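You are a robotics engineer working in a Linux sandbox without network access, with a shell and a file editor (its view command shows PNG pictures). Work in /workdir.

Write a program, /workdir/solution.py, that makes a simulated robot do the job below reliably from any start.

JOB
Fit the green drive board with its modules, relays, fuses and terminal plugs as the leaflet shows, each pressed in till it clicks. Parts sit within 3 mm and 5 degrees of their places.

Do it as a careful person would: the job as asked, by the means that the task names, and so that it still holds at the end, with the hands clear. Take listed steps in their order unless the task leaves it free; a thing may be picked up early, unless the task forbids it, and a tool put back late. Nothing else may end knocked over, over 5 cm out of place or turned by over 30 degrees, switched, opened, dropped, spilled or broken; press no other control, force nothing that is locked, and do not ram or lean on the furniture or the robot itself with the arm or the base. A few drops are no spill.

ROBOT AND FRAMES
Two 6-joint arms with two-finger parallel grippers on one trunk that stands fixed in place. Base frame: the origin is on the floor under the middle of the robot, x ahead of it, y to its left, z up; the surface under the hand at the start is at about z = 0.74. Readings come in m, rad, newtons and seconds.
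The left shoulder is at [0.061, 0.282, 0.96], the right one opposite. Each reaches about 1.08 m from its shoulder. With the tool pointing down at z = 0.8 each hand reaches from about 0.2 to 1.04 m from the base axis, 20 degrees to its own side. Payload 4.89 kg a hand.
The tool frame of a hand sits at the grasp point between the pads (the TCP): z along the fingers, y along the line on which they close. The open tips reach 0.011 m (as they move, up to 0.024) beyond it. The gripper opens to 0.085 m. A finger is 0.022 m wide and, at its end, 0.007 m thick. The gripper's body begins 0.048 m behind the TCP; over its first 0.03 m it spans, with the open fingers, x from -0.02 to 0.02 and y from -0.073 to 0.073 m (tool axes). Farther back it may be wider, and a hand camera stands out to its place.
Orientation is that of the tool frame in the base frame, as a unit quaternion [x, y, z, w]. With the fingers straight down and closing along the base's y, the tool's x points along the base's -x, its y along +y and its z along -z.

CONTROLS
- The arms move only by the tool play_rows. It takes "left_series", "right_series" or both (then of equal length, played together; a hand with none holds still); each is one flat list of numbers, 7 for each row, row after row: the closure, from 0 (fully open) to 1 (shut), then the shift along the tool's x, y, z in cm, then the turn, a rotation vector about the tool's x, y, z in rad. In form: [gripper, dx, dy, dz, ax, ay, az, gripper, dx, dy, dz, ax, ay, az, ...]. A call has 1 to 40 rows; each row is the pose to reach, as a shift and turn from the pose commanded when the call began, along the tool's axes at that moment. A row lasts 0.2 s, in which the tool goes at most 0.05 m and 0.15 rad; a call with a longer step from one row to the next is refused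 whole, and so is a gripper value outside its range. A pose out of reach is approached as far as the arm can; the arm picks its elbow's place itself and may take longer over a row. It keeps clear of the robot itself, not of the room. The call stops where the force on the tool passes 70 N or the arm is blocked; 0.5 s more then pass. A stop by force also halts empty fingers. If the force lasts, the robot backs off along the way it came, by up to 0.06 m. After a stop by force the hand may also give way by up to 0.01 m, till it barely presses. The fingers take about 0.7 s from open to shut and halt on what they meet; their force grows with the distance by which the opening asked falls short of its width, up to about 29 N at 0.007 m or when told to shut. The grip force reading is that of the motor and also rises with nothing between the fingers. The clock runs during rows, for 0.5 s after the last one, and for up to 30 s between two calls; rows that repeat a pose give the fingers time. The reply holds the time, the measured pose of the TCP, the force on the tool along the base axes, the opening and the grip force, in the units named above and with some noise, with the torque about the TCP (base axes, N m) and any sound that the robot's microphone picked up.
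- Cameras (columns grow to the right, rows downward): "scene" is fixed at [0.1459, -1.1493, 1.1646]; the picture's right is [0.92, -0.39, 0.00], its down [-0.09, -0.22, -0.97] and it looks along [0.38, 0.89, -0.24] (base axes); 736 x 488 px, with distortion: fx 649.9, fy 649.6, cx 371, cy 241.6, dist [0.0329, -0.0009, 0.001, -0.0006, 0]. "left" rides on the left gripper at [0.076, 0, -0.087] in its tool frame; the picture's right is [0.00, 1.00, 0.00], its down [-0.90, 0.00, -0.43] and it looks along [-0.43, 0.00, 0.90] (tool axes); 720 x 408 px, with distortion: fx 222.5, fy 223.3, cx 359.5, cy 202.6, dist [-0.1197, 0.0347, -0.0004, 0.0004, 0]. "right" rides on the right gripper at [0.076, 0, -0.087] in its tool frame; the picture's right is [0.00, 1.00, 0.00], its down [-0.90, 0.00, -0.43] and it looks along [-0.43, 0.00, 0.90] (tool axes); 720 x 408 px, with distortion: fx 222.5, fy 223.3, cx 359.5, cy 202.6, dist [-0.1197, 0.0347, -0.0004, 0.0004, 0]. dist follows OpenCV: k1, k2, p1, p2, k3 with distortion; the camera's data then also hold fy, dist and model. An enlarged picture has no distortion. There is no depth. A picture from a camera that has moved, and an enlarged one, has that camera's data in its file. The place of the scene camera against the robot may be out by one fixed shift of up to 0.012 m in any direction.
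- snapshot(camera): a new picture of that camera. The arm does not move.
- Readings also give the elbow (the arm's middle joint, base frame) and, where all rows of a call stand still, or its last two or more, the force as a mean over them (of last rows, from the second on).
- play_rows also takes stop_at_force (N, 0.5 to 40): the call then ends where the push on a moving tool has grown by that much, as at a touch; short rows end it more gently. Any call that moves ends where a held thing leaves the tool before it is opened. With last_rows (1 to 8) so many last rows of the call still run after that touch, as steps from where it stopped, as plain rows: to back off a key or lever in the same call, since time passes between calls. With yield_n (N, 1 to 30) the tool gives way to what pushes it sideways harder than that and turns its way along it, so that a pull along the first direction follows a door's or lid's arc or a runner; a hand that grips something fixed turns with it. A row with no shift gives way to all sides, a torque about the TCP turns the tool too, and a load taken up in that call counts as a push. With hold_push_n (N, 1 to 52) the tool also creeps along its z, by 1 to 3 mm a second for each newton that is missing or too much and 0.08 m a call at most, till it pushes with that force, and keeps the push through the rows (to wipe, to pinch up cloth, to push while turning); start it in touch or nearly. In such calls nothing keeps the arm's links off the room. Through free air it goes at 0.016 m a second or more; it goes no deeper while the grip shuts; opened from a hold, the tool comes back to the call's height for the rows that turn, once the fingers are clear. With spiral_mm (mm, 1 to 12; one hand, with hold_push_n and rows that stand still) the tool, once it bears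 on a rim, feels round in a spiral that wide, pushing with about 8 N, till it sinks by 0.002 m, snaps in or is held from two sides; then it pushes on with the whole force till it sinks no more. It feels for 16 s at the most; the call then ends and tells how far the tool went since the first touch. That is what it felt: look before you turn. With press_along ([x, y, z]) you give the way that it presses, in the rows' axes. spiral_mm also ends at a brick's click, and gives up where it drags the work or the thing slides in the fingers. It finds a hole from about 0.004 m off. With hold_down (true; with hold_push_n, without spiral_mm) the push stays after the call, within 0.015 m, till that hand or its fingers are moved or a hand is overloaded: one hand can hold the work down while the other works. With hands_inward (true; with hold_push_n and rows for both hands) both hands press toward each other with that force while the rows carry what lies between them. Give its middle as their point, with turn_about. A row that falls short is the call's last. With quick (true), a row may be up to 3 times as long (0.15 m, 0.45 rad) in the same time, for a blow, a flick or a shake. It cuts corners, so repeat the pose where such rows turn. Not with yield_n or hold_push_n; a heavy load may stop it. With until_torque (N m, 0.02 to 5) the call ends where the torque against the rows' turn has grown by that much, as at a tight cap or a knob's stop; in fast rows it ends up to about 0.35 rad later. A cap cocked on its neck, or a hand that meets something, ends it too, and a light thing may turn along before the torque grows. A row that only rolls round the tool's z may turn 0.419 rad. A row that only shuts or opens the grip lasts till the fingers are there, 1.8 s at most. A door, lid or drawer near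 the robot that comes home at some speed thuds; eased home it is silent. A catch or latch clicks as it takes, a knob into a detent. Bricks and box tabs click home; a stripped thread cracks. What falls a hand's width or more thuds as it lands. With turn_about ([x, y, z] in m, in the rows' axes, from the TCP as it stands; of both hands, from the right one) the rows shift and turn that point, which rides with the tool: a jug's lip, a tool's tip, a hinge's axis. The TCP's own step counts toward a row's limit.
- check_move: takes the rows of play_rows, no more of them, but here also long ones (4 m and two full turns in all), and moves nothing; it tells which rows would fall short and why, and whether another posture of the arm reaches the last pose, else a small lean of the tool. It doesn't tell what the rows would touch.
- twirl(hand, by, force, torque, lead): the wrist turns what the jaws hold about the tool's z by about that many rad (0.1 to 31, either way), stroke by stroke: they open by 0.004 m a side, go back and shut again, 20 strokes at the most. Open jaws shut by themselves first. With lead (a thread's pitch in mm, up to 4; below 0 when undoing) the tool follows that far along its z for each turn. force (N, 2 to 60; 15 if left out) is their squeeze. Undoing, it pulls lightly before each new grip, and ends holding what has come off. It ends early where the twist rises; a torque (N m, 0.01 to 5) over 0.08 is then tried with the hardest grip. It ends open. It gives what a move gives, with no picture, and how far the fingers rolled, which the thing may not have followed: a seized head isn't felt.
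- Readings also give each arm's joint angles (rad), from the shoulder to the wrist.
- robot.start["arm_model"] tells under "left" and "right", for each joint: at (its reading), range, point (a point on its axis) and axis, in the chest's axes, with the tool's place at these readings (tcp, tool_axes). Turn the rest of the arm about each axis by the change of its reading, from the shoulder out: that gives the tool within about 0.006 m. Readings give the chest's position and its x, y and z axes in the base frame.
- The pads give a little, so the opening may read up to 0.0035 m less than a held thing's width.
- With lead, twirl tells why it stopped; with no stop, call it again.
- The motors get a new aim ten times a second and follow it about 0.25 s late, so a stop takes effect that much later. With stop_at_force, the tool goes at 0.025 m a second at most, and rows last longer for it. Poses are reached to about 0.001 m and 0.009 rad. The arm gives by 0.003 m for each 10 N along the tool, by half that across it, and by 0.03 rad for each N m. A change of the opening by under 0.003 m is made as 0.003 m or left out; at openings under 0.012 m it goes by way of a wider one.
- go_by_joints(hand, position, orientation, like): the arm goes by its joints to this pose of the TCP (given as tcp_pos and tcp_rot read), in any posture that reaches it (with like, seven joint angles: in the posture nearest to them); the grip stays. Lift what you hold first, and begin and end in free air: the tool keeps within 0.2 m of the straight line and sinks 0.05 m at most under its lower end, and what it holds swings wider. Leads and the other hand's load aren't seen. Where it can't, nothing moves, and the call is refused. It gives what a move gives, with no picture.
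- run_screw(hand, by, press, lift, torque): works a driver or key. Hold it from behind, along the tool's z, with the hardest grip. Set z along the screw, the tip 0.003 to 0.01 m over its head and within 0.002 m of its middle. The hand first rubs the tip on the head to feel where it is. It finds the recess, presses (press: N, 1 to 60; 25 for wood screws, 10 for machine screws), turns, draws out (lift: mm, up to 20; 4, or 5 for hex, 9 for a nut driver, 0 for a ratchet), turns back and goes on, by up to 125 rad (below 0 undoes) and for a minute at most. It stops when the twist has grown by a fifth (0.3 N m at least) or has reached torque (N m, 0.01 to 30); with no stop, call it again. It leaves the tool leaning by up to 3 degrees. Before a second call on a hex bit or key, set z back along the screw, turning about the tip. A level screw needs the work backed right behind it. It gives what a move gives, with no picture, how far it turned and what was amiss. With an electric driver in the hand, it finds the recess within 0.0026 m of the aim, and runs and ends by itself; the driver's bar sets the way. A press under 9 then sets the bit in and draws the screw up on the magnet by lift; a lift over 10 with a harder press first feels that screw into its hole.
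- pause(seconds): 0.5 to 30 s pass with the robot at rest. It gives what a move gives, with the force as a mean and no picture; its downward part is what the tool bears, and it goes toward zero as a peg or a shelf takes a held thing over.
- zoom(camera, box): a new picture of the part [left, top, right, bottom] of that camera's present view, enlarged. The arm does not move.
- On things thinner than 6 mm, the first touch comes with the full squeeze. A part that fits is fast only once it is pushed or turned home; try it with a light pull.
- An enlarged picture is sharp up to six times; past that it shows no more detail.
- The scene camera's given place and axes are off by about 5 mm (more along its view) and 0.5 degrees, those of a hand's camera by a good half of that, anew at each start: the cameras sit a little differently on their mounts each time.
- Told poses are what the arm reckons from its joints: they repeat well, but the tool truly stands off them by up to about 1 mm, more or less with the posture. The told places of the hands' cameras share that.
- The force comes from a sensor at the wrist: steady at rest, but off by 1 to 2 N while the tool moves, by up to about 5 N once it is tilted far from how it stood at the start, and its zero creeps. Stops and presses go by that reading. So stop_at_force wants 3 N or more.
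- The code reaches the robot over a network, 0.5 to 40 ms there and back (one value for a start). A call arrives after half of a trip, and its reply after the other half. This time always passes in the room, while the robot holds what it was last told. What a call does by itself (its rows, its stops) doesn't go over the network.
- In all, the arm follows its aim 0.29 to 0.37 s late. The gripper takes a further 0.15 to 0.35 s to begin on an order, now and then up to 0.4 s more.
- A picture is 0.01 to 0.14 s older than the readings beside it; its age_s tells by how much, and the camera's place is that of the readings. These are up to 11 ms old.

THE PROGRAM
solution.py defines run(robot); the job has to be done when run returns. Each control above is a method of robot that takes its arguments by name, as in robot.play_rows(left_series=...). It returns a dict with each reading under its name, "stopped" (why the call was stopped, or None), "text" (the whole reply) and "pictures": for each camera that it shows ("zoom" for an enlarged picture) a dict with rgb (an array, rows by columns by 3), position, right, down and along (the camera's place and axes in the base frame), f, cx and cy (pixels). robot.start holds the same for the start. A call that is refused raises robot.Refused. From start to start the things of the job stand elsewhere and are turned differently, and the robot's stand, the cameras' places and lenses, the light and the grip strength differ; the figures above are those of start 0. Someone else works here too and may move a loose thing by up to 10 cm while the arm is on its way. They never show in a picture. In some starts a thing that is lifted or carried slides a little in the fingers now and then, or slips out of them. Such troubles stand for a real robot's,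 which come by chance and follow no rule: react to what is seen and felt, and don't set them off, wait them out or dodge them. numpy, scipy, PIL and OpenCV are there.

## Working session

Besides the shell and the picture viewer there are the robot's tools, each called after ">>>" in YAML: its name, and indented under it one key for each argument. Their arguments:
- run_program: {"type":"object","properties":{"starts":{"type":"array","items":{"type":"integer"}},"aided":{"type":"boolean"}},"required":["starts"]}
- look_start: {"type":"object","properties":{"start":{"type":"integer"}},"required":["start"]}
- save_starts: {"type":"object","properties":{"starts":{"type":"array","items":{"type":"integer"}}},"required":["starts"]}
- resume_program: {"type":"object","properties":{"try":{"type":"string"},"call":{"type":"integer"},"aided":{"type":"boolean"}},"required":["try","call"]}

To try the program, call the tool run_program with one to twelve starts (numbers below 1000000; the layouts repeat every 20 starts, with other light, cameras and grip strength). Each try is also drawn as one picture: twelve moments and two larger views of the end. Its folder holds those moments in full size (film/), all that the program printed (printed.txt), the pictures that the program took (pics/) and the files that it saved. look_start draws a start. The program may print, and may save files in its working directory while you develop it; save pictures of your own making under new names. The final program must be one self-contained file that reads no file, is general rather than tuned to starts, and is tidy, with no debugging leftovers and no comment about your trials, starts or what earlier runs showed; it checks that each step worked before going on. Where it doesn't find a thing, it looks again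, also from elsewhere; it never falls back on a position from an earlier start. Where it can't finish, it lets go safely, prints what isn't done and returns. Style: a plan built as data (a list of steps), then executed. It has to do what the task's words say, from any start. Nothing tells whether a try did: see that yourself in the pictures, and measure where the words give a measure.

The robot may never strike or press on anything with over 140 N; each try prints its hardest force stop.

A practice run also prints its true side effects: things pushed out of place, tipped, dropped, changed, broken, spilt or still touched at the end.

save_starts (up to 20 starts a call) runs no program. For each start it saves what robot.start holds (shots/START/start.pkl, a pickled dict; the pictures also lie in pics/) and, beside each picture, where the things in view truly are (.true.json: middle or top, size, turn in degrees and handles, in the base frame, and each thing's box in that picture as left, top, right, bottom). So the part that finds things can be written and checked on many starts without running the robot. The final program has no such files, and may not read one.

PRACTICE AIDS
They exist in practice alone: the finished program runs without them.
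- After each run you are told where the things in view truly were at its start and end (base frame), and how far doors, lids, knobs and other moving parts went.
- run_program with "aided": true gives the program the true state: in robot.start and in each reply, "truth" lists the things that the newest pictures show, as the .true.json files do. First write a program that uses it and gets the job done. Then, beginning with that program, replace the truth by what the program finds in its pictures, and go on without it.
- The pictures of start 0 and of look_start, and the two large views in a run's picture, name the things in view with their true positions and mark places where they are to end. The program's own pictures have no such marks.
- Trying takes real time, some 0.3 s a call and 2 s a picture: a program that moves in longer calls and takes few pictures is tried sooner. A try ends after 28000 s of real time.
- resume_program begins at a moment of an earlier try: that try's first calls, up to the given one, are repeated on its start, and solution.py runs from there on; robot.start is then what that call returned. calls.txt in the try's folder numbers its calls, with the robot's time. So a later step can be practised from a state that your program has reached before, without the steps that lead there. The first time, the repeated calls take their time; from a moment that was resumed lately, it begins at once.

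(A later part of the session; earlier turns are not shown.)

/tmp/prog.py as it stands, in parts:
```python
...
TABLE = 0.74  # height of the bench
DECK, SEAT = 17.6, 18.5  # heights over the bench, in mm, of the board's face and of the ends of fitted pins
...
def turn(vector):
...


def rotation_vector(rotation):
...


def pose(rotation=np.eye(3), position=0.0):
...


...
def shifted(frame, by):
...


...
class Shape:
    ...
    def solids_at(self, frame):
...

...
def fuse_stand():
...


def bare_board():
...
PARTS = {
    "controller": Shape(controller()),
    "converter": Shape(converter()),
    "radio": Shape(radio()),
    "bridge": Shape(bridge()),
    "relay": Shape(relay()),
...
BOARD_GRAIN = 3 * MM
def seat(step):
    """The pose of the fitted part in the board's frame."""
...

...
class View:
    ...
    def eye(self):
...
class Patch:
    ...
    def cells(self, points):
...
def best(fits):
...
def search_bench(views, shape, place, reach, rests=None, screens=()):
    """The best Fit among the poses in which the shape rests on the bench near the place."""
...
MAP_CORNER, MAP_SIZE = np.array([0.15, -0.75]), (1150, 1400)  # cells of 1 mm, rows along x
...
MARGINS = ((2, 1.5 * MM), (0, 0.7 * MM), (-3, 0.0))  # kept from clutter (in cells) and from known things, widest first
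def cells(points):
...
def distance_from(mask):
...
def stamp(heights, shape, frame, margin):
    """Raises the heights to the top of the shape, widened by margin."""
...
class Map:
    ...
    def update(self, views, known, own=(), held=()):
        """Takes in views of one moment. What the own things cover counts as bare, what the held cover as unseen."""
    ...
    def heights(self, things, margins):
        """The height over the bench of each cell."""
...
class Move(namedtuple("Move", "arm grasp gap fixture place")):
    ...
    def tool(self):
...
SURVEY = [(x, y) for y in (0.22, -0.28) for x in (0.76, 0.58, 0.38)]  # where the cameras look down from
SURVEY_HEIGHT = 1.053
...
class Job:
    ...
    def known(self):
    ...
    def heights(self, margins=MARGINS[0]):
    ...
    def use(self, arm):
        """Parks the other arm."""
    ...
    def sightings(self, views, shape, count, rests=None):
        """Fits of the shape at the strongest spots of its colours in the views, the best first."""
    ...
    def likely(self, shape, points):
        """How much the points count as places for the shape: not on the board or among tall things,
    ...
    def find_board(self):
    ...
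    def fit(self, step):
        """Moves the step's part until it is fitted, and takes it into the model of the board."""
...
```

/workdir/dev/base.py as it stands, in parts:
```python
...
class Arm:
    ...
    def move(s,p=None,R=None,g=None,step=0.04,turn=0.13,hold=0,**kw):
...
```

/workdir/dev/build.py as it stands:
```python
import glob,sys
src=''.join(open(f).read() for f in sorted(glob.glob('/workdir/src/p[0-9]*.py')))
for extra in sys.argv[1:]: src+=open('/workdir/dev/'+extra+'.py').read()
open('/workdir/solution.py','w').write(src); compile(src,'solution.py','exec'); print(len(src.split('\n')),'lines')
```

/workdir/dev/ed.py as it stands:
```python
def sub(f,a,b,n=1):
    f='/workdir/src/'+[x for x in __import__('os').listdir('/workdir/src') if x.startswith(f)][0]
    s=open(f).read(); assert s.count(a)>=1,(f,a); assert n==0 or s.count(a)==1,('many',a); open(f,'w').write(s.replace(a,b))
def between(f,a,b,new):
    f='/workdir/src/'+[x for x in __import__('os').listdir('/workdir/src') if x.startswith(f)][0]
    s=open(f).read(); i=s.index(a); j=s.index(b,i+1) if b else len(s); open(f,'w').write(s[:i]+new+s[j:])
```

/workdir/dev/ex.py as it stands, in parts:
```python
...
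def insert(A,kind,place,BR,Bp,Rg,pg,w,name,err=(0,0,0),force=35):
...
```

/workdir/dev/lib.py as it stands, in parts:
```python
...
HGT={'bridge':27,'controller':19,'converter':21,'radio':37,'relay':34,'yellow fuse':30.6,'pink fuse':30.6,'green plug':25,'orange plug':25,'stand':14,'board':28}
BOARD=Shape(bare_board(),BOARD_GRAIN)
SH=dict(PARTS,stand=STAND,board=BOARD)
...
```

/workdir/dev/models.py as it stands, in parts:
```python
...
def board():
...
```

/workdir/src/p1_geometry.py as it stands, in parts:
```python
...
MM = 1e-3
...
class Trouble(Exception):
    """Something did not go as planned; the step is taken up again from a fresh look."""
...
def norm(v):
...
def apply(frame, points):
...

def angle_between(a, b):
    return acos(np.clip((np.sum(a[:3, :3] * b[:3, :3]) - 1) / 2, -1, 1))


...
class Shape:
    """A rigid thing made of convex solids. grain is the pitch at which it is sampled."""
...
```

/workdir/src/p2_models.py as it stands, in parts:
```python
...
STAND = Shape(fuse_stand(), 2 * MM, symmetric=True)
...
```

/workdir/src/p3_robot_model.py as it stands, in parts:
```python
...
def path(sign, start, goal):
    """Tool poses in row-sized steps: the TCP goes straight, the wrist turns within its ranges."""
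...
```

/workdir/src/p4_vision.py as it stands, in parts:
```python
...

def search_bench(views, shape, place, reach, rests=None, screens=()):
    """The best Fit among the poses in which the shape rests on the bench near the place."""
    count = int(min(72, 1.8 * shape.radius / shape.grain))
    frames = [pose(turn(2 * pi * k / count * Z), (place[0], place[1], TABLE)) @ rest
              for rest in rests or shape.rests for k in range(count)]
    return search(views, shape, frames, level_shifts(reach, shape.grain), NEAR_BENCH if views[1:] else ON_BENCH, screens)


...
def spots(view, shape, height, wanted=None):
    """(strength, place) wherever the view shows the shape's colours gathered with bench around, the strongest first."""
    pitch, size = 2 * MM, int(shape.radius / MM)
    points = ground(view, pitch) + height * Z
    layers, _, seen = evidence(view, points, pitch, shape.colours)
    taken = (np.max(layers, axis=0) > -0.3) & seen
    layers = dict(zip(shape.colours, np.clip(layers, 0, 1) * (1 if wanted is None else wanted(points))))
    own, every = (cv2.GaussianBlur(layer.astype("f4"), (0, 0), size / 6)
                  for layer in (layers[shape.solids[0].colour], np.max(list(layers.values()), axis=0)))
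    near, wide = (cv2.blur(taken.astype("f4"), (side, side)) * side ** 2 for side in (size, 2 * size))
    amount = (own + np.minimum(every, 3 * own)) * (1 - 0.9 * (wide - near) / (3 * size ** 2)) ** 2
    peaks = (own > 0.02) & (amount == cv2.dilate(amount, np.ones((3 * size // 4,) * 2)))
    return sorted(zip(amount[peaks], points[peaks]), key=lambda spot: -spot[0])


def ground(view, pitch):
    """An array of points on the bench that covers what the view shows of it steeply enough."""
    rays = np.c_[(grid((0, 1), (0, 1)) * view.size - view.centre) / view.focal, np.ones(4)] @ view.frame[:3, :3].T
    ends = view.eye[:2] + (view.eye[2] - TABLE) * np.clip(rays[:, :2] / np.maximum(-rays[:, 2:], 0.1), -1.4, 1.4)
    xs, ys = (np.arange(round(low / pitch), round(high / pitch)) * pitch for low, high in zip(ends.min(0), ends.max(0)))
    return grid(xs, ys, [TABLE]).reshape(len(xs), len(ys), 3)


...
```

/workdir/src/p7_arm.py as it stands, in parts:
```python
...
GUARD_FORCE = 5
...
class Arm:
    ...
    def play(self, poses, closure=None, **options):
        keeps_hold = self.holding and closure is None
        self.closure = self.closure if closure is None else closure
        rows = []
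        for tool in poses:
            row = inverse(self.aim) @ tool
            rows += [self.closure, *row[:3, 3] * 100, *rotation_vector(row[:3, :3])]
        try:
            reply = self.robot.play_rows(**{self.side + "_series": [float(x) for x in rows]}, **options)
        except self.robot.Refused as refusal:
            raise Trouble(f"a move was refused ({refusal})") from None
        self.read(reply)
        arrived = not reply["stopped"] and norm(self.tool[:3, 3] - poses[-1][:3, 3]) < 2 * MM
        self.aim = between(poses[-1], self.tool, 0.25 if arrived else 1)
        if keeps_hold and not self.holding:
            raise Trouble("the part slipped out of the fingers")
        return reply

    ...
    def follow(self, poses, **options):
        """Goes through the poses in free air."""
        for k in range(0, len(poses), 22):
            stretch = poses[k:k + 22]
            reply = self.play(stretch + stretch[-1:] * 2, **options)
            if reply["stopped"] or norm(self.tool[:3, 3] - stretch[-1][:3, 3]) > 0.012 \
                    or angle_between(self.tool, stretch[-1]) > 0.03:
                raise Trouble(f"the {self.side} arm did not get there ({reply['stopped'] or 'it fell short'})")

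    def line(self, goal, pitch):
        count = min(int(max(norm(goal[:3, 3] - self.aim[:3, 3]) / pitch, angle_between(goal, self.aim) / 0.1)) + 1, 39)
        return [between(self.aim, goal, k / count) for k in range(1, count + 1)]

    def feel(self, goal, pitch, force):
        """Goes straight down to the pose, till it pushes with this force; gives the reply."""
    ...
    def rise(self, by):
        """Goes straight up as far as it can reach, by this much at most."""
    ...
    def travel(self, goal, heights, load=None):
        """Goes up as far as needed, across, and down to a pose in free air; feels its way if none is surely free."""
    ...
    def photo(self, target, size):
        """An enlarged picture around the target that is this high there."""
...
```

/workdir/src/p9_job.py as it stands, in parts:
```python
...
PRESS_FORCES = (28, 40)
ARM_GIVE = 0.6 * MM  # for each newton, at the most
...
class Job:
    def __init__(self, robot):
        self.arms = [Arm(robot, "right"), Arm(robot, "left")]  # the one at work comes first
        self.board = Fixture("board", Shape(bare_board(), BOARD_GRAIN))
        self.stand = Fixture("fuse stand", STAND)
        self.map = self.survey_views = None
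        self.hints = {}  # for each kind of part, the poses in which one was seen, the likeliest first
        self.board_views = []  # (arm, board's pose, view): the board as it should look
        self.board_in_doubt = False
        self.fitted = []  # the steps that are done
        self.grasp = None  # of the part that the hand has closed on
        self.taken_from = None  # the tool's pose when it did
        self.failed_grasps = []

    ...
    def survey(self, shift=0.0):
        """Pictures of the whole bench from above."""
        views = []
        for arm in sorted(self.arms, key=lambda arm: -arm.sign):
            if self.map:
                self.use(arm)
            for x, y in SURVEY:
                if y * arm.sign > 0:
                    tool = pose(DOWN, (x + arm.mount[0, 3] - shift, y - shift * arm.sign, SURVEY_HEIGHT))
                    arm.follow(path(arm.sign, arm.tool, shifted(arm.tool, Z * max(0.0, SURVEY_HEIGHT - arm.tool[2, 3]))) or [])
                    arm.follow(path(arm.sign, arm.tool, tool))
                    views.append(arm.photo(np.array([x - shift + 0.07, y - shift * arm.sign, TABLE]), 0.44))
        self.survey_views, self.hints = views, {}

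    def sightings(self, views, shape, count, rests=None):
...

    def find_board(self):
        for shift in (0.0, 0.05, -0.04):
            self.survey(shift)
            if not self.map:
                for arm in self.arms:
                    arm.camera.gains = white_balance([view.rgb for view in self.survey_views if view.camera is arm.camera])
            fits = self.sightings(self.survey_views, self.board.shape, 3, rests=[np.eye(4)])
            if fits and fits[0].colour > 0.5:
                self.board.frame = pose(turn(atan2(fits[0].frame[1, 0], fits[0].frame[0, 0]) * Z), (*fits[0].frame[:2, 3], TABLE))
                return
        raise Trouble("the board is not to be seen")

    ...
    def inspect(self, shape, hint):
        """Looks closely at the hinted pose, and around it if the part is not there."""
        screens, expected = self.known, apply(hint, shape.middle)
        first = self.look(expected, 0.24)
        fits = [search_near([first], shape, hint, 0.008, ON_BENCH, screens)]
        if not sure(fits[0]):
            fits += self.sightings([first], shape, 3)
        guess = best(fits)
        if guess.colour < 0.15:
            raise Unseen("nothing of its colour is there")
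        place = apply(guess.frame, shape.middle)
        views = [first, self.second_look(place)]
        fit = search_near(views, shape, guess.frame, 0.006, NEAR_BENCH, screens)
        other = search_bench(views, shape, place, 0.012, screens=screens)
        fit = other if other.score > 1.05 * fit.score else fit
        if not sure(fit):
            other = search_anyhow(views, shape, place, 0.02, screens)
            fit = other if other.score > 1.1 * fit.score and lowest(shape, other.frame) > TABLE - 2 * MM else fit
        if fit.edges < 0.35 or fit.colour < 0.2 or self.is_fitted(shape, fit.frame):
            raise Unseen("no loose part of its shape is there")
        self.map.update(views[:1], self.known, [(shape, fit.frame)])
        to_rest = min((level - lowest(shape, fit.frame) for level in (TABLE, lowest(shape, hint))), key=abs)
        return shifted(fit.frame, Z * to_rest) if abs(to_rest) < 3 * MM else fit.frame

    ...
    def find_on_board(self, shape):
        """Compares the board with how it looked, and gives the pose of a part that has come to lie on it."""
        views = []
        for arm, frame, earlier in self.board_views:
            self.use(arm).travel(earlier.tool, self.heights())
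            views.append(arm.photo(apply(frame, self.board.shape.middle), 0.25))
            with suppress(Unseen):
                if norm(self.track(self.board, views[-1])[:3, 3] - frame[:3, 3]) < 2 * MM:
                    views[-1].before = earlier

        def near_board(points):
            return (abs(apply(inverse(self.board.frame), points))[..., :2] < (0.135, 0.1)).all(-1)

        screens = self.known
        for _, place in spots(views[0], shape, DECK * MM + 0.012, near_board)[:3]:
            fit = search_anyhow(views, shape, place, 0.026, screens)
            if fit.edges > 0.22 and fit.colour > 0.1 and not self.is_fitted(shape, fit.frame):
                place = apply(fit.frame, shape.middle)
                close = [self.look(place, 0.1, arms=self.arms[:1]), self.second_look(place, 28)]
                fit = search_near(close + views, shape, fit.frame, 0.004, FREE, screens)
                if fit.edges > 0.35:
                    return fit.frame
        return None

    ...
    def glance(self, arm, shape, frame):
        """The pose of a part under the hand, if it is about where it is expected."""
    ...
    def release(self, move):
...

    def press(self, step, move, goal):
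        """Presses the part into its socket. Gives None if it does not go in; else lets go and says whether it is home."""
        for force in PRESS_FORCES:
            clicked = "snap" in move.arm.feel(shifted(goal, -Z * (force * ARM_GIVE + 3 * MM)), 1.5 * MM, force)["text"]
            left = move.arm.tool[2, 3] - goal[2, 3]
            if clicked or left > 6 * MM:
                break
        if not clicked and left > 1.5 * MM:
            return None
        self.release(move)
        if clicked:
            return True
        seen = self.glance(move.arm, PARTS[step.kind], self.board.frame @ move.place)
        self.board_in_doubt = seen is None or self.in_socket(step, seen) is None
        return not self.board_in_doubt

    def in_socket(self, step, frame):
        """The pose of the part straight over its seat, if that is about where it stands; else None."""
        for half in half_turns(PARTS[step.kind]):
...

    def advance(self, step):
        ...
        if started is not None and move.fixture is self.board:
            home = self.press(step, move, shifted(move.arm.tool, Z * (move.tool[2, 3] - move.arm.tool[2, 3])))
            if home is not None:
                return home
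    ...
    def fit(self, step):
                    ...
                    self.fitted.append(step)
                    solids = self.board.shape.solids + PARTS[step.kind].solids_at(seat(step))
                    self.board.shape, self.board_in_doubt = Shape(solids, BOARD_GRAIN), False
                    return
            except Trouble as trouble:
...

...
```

```bash
cd /workdir/dev; python3 - <<'EOF'
from ed import *
sub('p1','''def angle_between(a, b):''','''def blend(a, b, share):
    """The pose that lies this share of the way from a to b."""
    twist = rotation_vector(b[:3, :3] @ a[:3, :3].T)
    return pose(turn(share * twist) @ a[:3, :3], a[:3, 3] + share * (b[:3, 3] - a[:3, 3]))


def angle_between(a, b):''')
sub('p7','between(poses[-1], self.tool, 0.25 if','blend(poses[-1], self.tool, 0.3 if')
sub('p7','[between(self.aim','[blend(self.aim')
# --- survey
sub('p9','''                    arm.follow(path(arm.sign, arm.tool, shifted(arm.tool, Z * max(0.0, SURVEY_HEIGHT - arm.tool[2, 3]))) or [])
                    arm.follow(path(arm.sign, arm.tool, tool))
                    views.append(arm.photo(np.array([x - shift + 0.07, y - shift * arm.sign, TABLE]), 0.44))
        self.survey_views, self.hints = views, {}
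''','''                    arm.travel(tool, self.heights(), level=SURVEY_HEIGHT)
                    views.append(arm.photo(np.array([x - shift + 0.07, y - shift * arm.sign, TABLE]), 0.44))
        self.survey_views, self.hints = views, {}
        if self.map:
            self.map.update(views, self.known)
''')
EOF
grep -n "def travel" -A20 ../src/p7_arm.py; grep -n "sightings\|likely\|spots(" ../src/p*.py
```

```text
113:    def travel(self, goal, heights, load=None):
114-        """Goes up as far as needed, across, and down to a pose in free air; feels its way if none is surely free."""
115-        hub = pose(DOWN, (0.55, 0.22 * self.sign, TABLE))
116-        back = [shifted(tool, (-0.1, 0, 0)) for tool in (self.tool, goal)]
117-        ways = []
118-        for vias, extra in product(([], [hub], back), (0, 0.012, 0.025, 0.05, 0.1, 0.16, 0.24)):
119-            stops = [self.aloft(tool, self.width, load) for tool in (self.tool, *vias, goal)]
120-            level = min(stop[2, 3] for stop in stops) + extra
121-            stops = [self.tool] + [shifted(stop, Z * max(0.0, level - stop[2, 3])) for stop in stops] + [goal]
122-            legs = [path(self.sign, a, b) for a, b in zip(stops, stops[1:])]
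123-            if None not in legs:
124-                poses = [tool for leg in legs for tool in leg + leg[-1:] * (len(leg) > 1)]
125-                ways.append((sum(self.intrusion(tool, heights, load) for leg in legs[1:-1] for tool in leg), poses))
126-                if ways[-1][0] == 0:
127-                    return self.follow(poses)
128-        intrusion, poses = min(ways, key=lambda way: way[0], default=(np.inf, []))
129-        if intrusion == np.inf:
130-            raise Trouble(f"the {self.side} arm has no way there")
131-        return self.follow(poses, stop_at_force=GUARD_FORCE + 3)
132-
133-    def viewpoint(self, target, heights, distance, slant, azimuth, sight=radians(10)):
../src/p4_vision.py:351:def spots(view, shape, height, wanted=None):
../src/p8_planning.py:51:        spots = self.free_spots(near)
../src/p8_planning.py:61:    def free_spots(self, near):
../src/p9_job.py:84:    def sightings(self, views, shape, count, rests=None):
../src/p9_job.py:87:        wanted = None if shape is self.board.shape else partial(self.likely, shape)
../src/p9_job.py:88:        found = sorted(((strength, place, view) for view in views for strength, place in spots(view, shape, height, wanted)),
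../src/p9_job.py:97:    def likely(self, shape, points):
../src/p9_job.py:110:            fits = self.sightings(self.survey_views, self.board.shape, 3, rests=[np.eye(4)])
../src/p9_job.py:140:        stands = self.sightings(self.survey_views, STAND, 3, rests=[np.eye(4)])
../src/p9_job.py:150:                     for other in self.sightings([view], fixture.shape, 2, rests=[np.eye(4)])]
../src/p9_job.py:195:                fits = self.sightings(self.survey_views, shape, 8)
../src/p9_job.py:213:            fits += self.sightings([first], shape, 3)
../src/p9_job.py:253:        for _, place in spots(views[0], shape, DECK * MM + 0.012, near_board)[:3]:
../src/p9_job.py:429:            for spot in self.planner(step).free_spots(arm.tool[:3, 3]) * arm.holding:
```

```bash
cd /workdir/dev; python3 - <<'EOF'
from ed import *
sub('p9','''            if self.map:
                self.use(arm)
            for x, y in SURVEY:''','''            if self.map:
                self.use(arm).travel(arm.park, self.heights())
            arm.rise(max(0.0, SURVEY_HEIGHT - arm.tool[2, 3]))
            for x, y in SURVEY:''')
sub('p9','''                    arm.travel(tool, self.heights(), level=SURVEY_HEIGHT)
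''','''                    arm.follow(path(arm.sign, arm.tool, tool))
''')
sub('p7','''        """Goes through the poses in free air."""
''','''        """Goes through the poses in free air."""
        if poses is None:
            raise Trouble(f"the {self.side} arm has no way there")
''')
sub('p7','''        intrusion, poses = min(ways, key=lambda way: way[0], default=(np.inf, []))
        if intrusion == np.inf:
            raise Trouble(f"the {self.side} arm has no way there")
        return self.follow(poses, stop_at_force=GUARD_FORCE + 3)
''','''        _, poses = min((way for way in ways if way[0] < np.inf), key=lambda way: way[0], default=(0, None))
        return self.follow(poses, stop_at_force=GUARD_FORCE + 3)
''')
between('p9','''    def sightings(self''','''    def find_board(self''','''    def likely(self, shape):
        """How much each cell of the map counts as a place for the shape: only near something low that is
        not the board, and little on the tape if that has its colour."""
        low = (self.map.heights(self.known[1:], MARGINS[1]) > 0) & (self.map.tall == 0)
        return (distance_from(low) < 0.012) * ~self.over_board(0) * (1 - 0.8 * self.map.tape * ("yellow" in shape.colours))

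    def over_board(self, margin):
        """The cells of the map that the board covers, widened by margin."""
        heights = np.zeros(MAP_SIZE, "f4")
        stamp(heights, Shape(self.board.shape.solids[:1]), self.board.frame, margin)
        return heights > 0

''')
sub('p9','''self.sightings(self.survey_views, self.board.shape, 3, rests=[np.eye(4)])''','''sightings(self.survey_views, self.board.shape, 3)''')
sub('p9','''self.sightings(self.survey_views, STAND, 3, rests=[np.eye(4)])''','''sightings(self.survey_views, STAND, 3, self.likely(STAND))''')
sub('p9','''self.sightings([view], fixture.shape, 2, rests=[np.eye(4)])''','''sightings([view], fixture.shape, 3)''')
sub('p9','''self.sightings(self.survey_views, shape, 8)''','''sightings(self.survey_views, shape, 8, self.likely(shape))''')
sub('p9','''            fits += self.sightings([first], shape, 3)
        guess = best(fits)
''','''            self.map.update([first], self.known)
            fits += sightings([first], shape, 3, self.likely(shape))
        guess = max(fits, key=lambda fit: fit.score / (1 + 10 * norm(apply(fit.frame, shape.middle) - expected)))
''')
between('p9','''
        def near_board(points):''','''        screens = self.known
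        for _, place in spots''','')
sub('p9','DECK * MM + 0.012, near_board)','DECK * MM + 0.012, self.over_board(0.022))')
sub('p4','''def spots(view, shape, height, wanted=None):
    """(strength, place) wherever the view shows the shape's colours gathered with bench around, the strongest first."""''',
'''def spots(view, shape, height, wanted=None):
    """(strength, place) wherever the view shows the shape's colours gathered with bench around, the strongest first.

    wanted may tell how much each cell of the map counts.
    """''')
sub('p4','wanted(points))','wanted[cells(points)])')
sub('p4','''def ground(view, pitch):''','''def sightings(views, shape, count, wanted=None):
    """Fits of the shape at the strongest spots of its colours in the views, the best first."""
    height = min(apply(rest, shape.middle)[2] for rest in shape.rests)
    found = [(strength / sqrt(1 + 4 * norm(place[:2] - view.eye[:2])), place, view)
             for view in views for strength, place in spots(view, shape, height, wanted)]
    places, fits = [], []
    for _, place, view in sorted(found, key=lambda spot: -spot[0]):
        if len(fits) < count and all(norm(place - other) > shape.radius for other in places):
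            places.append(place)
            fits.append(search_bench([view], shape, place, 0.012 + 0.35 * shape.radius))
    return sorted(fits, key=lambda fit: -fit.score)


def ground(view, pitch):''')
sub('p4','def search_bench(views, shape, place, reach, rests=None, screens=()):','def search_bench(views, shape, place, reach, screens=()):')
sub('p4','for rest in rests or shape.rests for k','for rest in shape.rests for k')
sub('p9','0.012, screens=screens)','0.012, screens)')
EOF
sed -n 120,260p ../src/p1_geometry.py; cat ../src/p2_models.py
```

```text
def steps(reach, pitch):
    return np.arange(-round(reach / pitch), round(reach / pitch) + 1) * pitch


# ---------------------------------------------------------------- solids and shapes

Solid = namedtuple("Solid", "colour lower upper radius")  # convex, between two rings of corners
SIGHT_LINES = directions(256)


def rectangle(x, y, z, length, width):
    return (np.array([[-1, -1, 0], [1, -1, 0], [1, 1, 0], [-1, 1, 0]]) * (length / 2, width / 2, 0) + (x, y, z)) * MM


def box(colour, x, y, length, width, bottom, top, radius=0.0):
    rings = (rectangle(x, y, z, length - 2 * radius, width - 2 * radius) for z in (bottom + radius, top - radius))
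    return [Solid(colour, *rings, radius * MM)]


def rod(colour, x, y, diameter, bottom, top):
    a = np.arange(12) * pi / 6
    circle = np.c_[np.cos(a), np.sin(a), 0 * a] * diameter / 2
    return [Solid(colour, (circle + (x, y, bottom)) * MM, (circle + (x, y, top)) * MM, 0.0)]


def pin(colour, x, y, length, width, top, lead=1.2):
    """A box that stands on a chamfered end."""
    less = min(1.6, 0.6 * min(length, width))
    end = Solid(colour, rectangle(x, y, 0, length - less, width - less), rectangle(x, y, lead, length, width), 0.0)
    return box(colour, x, y, length, width, lead, top) + [end]


class Shape:
    """A rigid thing made of convex solids. grain is the pitch at which it is sampled."""

    def __init__(self, solids, grain=1.25 * MM, symmetric=False):
        self.solids, self.grain, self.symmetric = solids, grain, symmetric
        self.colours = sorted({solid.colour for solid in solids})
        self.faces, edges, self.looks = [], [], {}
        for k, (_, lower, upper, radius) in enumerate(solids):
            after = np.roll(np.arange(len(lower)), -1)
            sides = unit(np.cross(lower[after] - lower, upper - lower))
            up = unit(np.cross(upper[1] - upper[0], upper[2] - upper[1]))
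            normals = np.vstack([sides, -up, up])
            self.faces.append(np.c_[normals, np.sum(normals * np.vstack([lower, lower[0], upper[0]]), 1) + radius])
            for i, j in enumerate(after):
                edges += [(lower[i], lower[j], sides[i], -up, radius, k), (upper[i], upper[j], sides[i], up, radius, k),
                          (lower[i], upper[i], sides[i - 1], sides[i], radius, k)]
        self.planes = np.vstack(self.faces)
        self.first_plane = np.cumsum([0] + [len(faces) for faces in self.faces[:-1]])
        start, end, *about = (np.array(column) for column in zip(*edges))
        counts = np.round(norm(end - start) / grain).astype(int)
        edge = np.repeat(np.arange(len(counts)), counts)
        share = np.concatenate([(np.arange(count) + 0.75) / (count + 0.5) for count in counts])
        self.edge_points = start[edge] + (end - start)[edge] * share[:, None]
        self.edge_ways = unit(end - start)[edge]
        self.normal_a, self.normal_b, self.edge_radius, self.edge_owner = (column[edge] for column in about)
        self.corners = np.vstack([np.vstack([s.lower, s.upper]) + s.radius * way
                                  for s in solids for way in (X, Y, Z, -X, -Y, -Z)])
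        self.middle = (self.corners.min(0) + self.corners.max(0)) / 2
        self.radius = norm(self.corners - self.middle).max()

    def solids_at(self, frame):
        return [s._replace(lower=apply(frame, s.lower), upper=apply(frame, s.upper)) for s in self.solids]

    def centred(self, rotation, middle):
        """The pose that puts the shape's middle there."""
        return pose(rotation, middle - rotation @ self.middle)

    def cast(self, eye, rays, margin=0.0):
        """How many ray lengths from the eye each ray meets each solid; inf where it misses."""
        slope = rays.astype("f4") @ self.planes[:, :3].T.astype("f4")
        slope[slope == 0] = 1e-9
        t = (self.planes[:, 3] + margin - self.planes[:, :3] @ eye).astype("f4") / slope
        near = np.maximum.reduceat(np.where(slope < 0, t, -np.inf), self.first_plane, axis=1)
        far = np.minimum.reduceat(np.where(slope > 0, t, np.inf), self.first_plane, axis=1)
        return np.where((near < far) & (near > 0), near, np.inf)

    def outline(self, eye):
        """Points of the edges that show from the eye, their directions, and how crisp they are."""
        back = eye - self.edge_points
        front_a, front_b = np.sum(back * self.normal_a, 1) > 0, np.sum(back * self.normal_b, 1) > 0
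        rim = front_a != front_b
        i = np.flatnonzero(rim | (front_a & front_b & (np.sum(self.normal_a * self.normal_b, 1) < 0.5)))
        between, across = unit(self.normal_a[i] + self.normal_b[i]), unit(np.cross(self.edge_ways[i], back[i]))
        out = np.where(rim[i, None], across * np.sign(np.sum(across * between, 1))[:, None], between)
        points = self.edge_points[i] + self.edge_radius[i, None] * out
        hits = self.cast(eye, points + 0.15 * MM * out - eye)
        hits[np.arange(len(i)), self.edge_owner[i]] = np.inf
        shown = hits.min(1) > 0.9995
        crisp = np.where(rim[i] | (self.edge_radius[i] == 0), 1.0, 0.25)
        return points[shown], self.edge_ways[i][shown], crisp[shown]

    def surface(self, eye, pitch):
        """Points of the surface on an even grid as seen from the eye, and their colours' numbers."""
        flat = grid(steps(self.radius, pitch), steps(self.radius, pitch), [0])
        rays = self.middle + flat[norm(flat) < self.radius] @ aligning(Z, unit(eye - self.middle)).T - eye
        hits = self.cast(eye, rays)
        met = np.isfinite(hits.min(1))
        colour = np.array([self.colours.index(solid.colour) for solid in self.solids])
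        return eye + rays[met] * hits.min(1)[met, None], colour[hits.argmin(1)[met]]

    def look(self, eye):
        """Surface and outline for the nearest of a fixed set of sight lines."""
        k = (SIGHT_LINES @ (eye - self.middle)).argmax()
        if k not in self.looks:
            eye = self.middle + SIGHT_LINES[k] * 0.25
            points, ways, crisp = self.outline(eye)
            self.looks[k] = self.surface(eye, 1.6 * self.grain) + (points[crisp == 1], ways[crisp == 1])
        return self.looks[k]

    @cached_property
    def centre_of_mass(self):
        cells = self.middle + grid(*[steps(self.radius, self.grain)] * 3)
        inside = [(cells @ faces[:, :3].T <= faces[:, 3]).all(1) for faces in self.faces]
        return cells[np.any(inside, axis=0)].mean(0)

    @cached_property
    def rests(self):
        """The poses in which it can lie on the plane z = 0, with its middle over the origin."""
        found = []
        for face in ConvexHull(self.corners).equations:
            rotation = aligning(face[:3], -Z)
            if all(rest[2, :3] @ rotation[2] < 0.998 for rest in found):
                points = (self.corners - self.centre_of_mass) @ rotation.T / MM
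                feet = points[points[:, 2] < points[:, 2].min() + 0.02, :2].astype("f4")
                if cv2.pointPolygonTest(cv2.convexHull(feet), (0, 0), True) > 1.0:
                    found.append(self.centred(rotation, Z * -((self.corners - self.middle) @ rotation[2]).min()))
        return found


# ---------------------------------------------------------------- the things of the job
# A part's frame has its origin between the ends of its pins; fitted, it has the board's axes.
# The first solid of each thing has the colour by which it is spotted.

def both(make):
    return make(-1) + make(1)


def controller():
    return (box("blue", 0, 0, 52, 26, 7, 8.6) + box("metal", -20, 0, 12, 11, 8.6, 19, 0.4)
            + box("black", 0, 0, 11, 11, 8.6, 10) + box("black", 13, 4, 5, 4, 8.6, 10)
            + box("white", 21.5, 0, 5, 6, 8.6, 11.6, 0.4) + both(lambda s: box("black", 6.5, 11 * s, 35, 2.6, 8.6, 17))
            + pin("black", 0, 9, 40, 4.4, 7) + pin("black", 0, -9, 24, 4.4, 7))


def converter():
    return (box("white", 0, 0, 42, 22, 7, 8.6) + rod("black", -15, 0, 9, 8.6, 21)
            + box("dark", 0, -2, 12, 12, 8.6, 16.5, 1.2) + box("blue", 14.5, 0, 7, 12, 8.6, 19, 0.3)
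            + box("black", 0, 8, 8, 3, 8.6, 10.1) + pin("black", -16, 0, 4.4, 16, 7) + pin("black", 16, 0, 4.4, 10, 7))


def radio():
    return (box("purple", 0, 0, 24, 28, 7, 8.6) + box("metal", 0, -4.5, 18, 15, 8.6, 12, 0.4)
            + rod("brass", 0, 9, 6.5, 8.6, 15.5) + rod("black", 0, 9, 8, 15.5, 35.6)
            + pin("black", 0, 9.5, 16, 4.4, 7) + pin("black", 0, -9.5, 10, 4.4, 7))


def bridge():
    fins = [fin for x in steps(12.35, 12.35 / 3) for fin in box("black", x, 2, 1.3, 22, 11.6, 27)]
    return (box("red", 0, 0, 40, 34, 7, 8.6) + box("black", 0, 2, 26, 22, 8.6, 11.6) + fins
            + box("black", 0, -13, 9, 4, 8.6, 10.1) + both(lambda s: rod("blue", 14 * s, -13, 6, 8.6, 15.3))
            + pin("black", 0, 12, 30, 4.4, 7) + pin("black", 0, -12, 16, 4.4, 7))


def relay():
    return (box("grey", 0, 0, 26, 26, 9, 34, 1.3) + box("white", 0, -9.5, 22, 4, 33.9, 34.15)
            + pin("brass", 0, -8, 6.4, 1.2, 9) + both(lambda s: pin("brass", 8.5 * s, 4, 1.2, 6.4, 9)))


def fuse(colour):
    return (box(colour, 0, 0, 28, 8.1, 9, 27.7, 0.9) + box(colour, 0, 0, 29.2, 8.8, 27.2, 30.6, 0.6)
            + both(lambda s: pin("metal", 8 * s, 0, 8, 1.2, 9)))


def plug(colour, poles):
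    length = 7.6 * poles + 2
    solids = box(colour, 0, 0, length, 15, 8, 25, 0.8) + pin(colour, 0, 0, length - 2.4, 10, 8)
    for x in 7.6 * (np.arange(poles) - (poles - 1) / 2):
        solids += rod("dark", x, 0, 4.5, 24.9, 25.05) + both(lambda s: box("metal", x, 5 * s, 4.1, 2.4, 24.9, 25.6))
    return solids


def fuse_stand():
    return box("beige", 0, 0, 104, 32, 0, 3.6) + [
        solid for x in (-38, -22, 22, 38) for solid in box("beige", x, 0, 12.9, 6, 3.6, 14)]


def bare_board():
    marks = {  # for each kind: the printed field (colour, length, width) and the sockets (colour, x, y, size)
        "controller": (("blue", 57, 31), [("black", 0, 9, 44, 8.3, 7), ("black", 0, -9, 28, 8.3, 7)]),
        "converter": (("white", 47, 27), [("black", -16, 0, 8.3, 20, 7), ("black", 16, 0, 8.3, 14, 7)]),
        "radio": (("purple", 29, 33), [("black", 0, 9.5, 20, 8.3, 7), ("black", 0, -9.5, 14, 8.3, 7)]),
        "bridge": (("red", 45, 39), [("black", 0, 12, 34, 8.3, 7), ("black", 0, -12, 20, 8.3, 7)]),
        "relay": (("grey", 31, 31), [("black", 0, -8, 10.4, 5.2, 9), ("black", -8.5, 4, 5.2, 10.4, 9),
                                     ("black", 8.5, 4, 5.2, 10.4, 9)]),
        "pink fuse": (("pink", 35, 15), [("black", -8, 0, 12, 5.2, 9), ("black", 8, 0, 12, 5.2, 9)]),
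        "yellow fuse": (("yellow", 35, 15), [("black", -8, 0, 12, 5.2, 9), ("black", 8, 0, 12, 5.2, 9)]),
        "orange plug": (("orange", 33, 21), [("orange", 0, 0, 26.5, 14.2, 9)]),
        "green plug": (("green", 25, 21), [("green", 0, 0, 19, 14.2, 9)]),
    }
    solids = box("pcb", 0, 0, 211.8, 139.8, DECK - 1.6, DECK) + box("grey", 0, 0, 227.6, 155.6, 0, 6)
    for step in PLAN:
        (paint, *size), sockets = marks[step.kind]
        solids += box(paint, step.x, step.y, *size, DECK - 0.2, DECK + 0.02)
        for colour, x, y, length, width, height in sockets:
            solids += box(colour, step.x + x, step.y + y, length, width, DECK, DECK + height)
    return solids


PARTS = {
    "controller": Shape(controller()),
    "converter": Shape(converter()),
    "radio": Shape(radio()),
    "bridge": Shape(bridge()),
    "relay": Shape(relay()),
    "pink fuse": Shape(fuse("pink"), symmetric=True),
    "yellow fuse": Shape(fuse("yellow"), symmetric=True),
    "orange plug": Shape(plug("orange", 3), symmetric=True),
    "green plug": Shape(plug("green", 2), symmetric=True),
}
STAND = Shape(fuse_stand(), 2 * MM, symmetric=True)
STAND_SLOTS = [pose(position=(x * MM, 0, 4.5 * MM)) for x in (-30, 30)]
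BOARD_GRAIN = 3 * MM


def seat(step):
    """The pose of the fitted part in the board's frame."""
    return pose(position=np.array([step.x, step.y, SEAT]) * MM)
```

```bash
cd /workdir/dev; python3 - <<'EOF'
from ed import *
sub('p1','''    def __init__(self, solids, grain=1.25 * MM, symmetric=False):
        self.solids, self.grain, self.symmetric = solids, grain, symmetric
''','''    def __init__(self, solids, grain=1.25 * MM, symmetric=False, upright=False):
        self.solids, self.grain, self.symmetric, self.upright = solids, grain, symmetric, upright
''')
sub('p1','''        found = []
        for face in ConvexHull''','''        if self.upright:
            return [np.eye(4)]
        found = []
        for face in ConvexHull''')
sub('p2','STAND = Shape(fuse_stand(), 2 * MM, symmetric=True)','STAND = Shape(fuse_stand(), 2 * MM, symmetric=True, upright=True)')
sub('p2','''BOARD_GRAIN = 3 * MM
''','')
sub('p2','''    return pose(position=np.array([step.x, step.y, SEAT]) * MM)
''','''    return pose(position=np.array([step.x, step.y, SEAT]) * MM)


def board_with(fitted):
    """The shape of the board with the parts of these steps in it."""
    parts = [solid for step in fitted for solid in PARTS[step.kind].solids_at(seat(step))]
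    return Shape(bare_board() + parts, 3 * MM, upright=True)
''')
sub('p9','Shape(bare_board(), BOARD_GRAIN)','board_with([])')
sub('p9','''                    solids = self.board.shape.solids + PARTS[step.kind].solids_at(seat(step))
                    self.board.shape, self.board_in_doubt = Shape(solids, BOARD_GRAIN), False
''','''                    self.board.shape, self.board_in_doubt = board_with(self.fitted), False
''')
between('p9','''    def press(self''','''    def in_socket(''','''    def press(self, step, move, goal, again=False):
        """Presses the part into its socket. Gives None if it does not go in; else lets go and says whether it is home.

        Home is a part that has clicked, or that stays down in its socket when it is pressed there again.
        """
        for force in PRESS_FORCES:
            clicked = "snap" in move.arm.feel(shifted(goal, -Z * (force * ARM_GIVE + 3 * MM)), 1.5 * MM, force)["text"]
            left = move.arm.tool[2, 3] - goal[2, 3]
            if clicked or left > 6 * MM:
                break
        if not clicked and left > 6 * MM:
            return None
        self.release(move)
        if clicked:
            return True
        place = self.board.frame @ move.place
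        seen = self.glance(move.arm, PARTS[step.kind], place)
        self.board_in_doubt = seen is None or self.in_socket(step, seen) is None
        self.hints[step.kind].insert(0, place)
        return again and left < MM and not self.board_in_doubt

''')
sub('p9','''move.tool[2, 3] - move.arm.tool[2, 3])))
''','''move.tool[2, 3] - move.arm.tool[2, 3])), True)
''')
EOF
sed -i 's/^BOARD=Shape(bare_board(),BOARD_GRAIN)/BOARD=board_with([])/' lib.py; grep -n "def advance" -A36 ../src/p9_job.py
```

```text
386:    def advance(self, step):
387-        """Finds the part and makes one move with it; says whether it is now fitted."""
388-        frame = self.find(step.kind)
389-        started = self.in_socket(step, frame)
390-        frame = frame if started is None else started
391-        self.hints[step.kind].insert(0, frame)
392-        for margins in MARGINS:
393-            planner = self.planner(step, margins)
394-            move = planner.first_move(frame, failed=self.failed_grasps)
395-            if move:
396-                break
397-        else:
398-            raise Trouble("no hand can get at the part")
399-        self.grasp = self.pick(planner, move, frame)
400-        self.hints[step.kind].pop(0)
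401-        move = move._replace(grasp=self.grasp)
402-        if started is not None and move.fixture is self.board:
403-            home = self.press(step, move, shifted(move.arm.tool, Z * (move.tool[2, 3] - move.arm.tool[2, 3])), True)
404-            if home is not None:
405-                return home
406-        for aside in FEELERS:
407-            move.arm.rise(0.02)
408-            move = self.bring(step, move)
409-            goal = self.lower(move, aside)
410-            if goal is None:
411-                continue
412-            if move.fixture is not self.board:
413-                if self.set_down(step, move, goal):
414-                    return False
415-            elif (home := self.press(step, move, goal)) is not None:
416-                return home
417-        raise Trouble(f"the part does not go into its place in the {move.fixture.name}")
418-
419-    def let_go(self, step):
420-        """Sets what the hand holds on a free spot, tilted as it was taken, and lifts the open hand clear."""
421-        arm, shape = self.arms[0], PARTS[step.kind]
422-        if self.grasp:
```

```bash
cd /workdir; python3 dev/build.py debug; python3 -m pyflakes solution.py 2>&1 | head; sed -n 1,30p src/p1_geometry.py
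```

```text
1916 lines
python3.13: No module named pyflakes
"""Fits the drive board with its modules, relays, fuses and terminal plugs, in the leaflet's order.

Things are found by fitting solid models to the pictures of the hand cameras, which are first
calibrated on the board. A part that lies is stood up (a fuse in its stand), then taken from above
and pressed into its socket. Lengths are in metres, those of the solid models in millimetres.
"""
from collections import namedtuple
from contextlib import suppress
from functools import cached_property, lru_cache, partial
from itertools import islice, product
from math import acos, asin, atan2, cos, hypot, pi, radians, sin, sqrt

import cv2
import numpy as np
from numpy.lib.stride_tricks import sliding_window_view
from scipy.optimize import least_squares
from scipy.spatial import ConvexHull
from scipy.spatial.transform import Rotation

Step = namedtuple("Step", "name kind x y")  # x, y: the socket's place on the board, in mm

PLAN = [
    Step("controller module", "controller", -70, -46),
    Step("converter module", "converter", -5, -46),
    Step("radio module", "radio", 44, -46),
    Step("bridge module L", "bridge", -75, 2),
    Step("bridge module R", "bridge", -17, 2),
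    Step("relay K1", "relay", 37, 2),
    Step("relay K2", "relay", 83, 2),
    Step("pink fuse (4 A)", "pink fuse", 85, -46),
```

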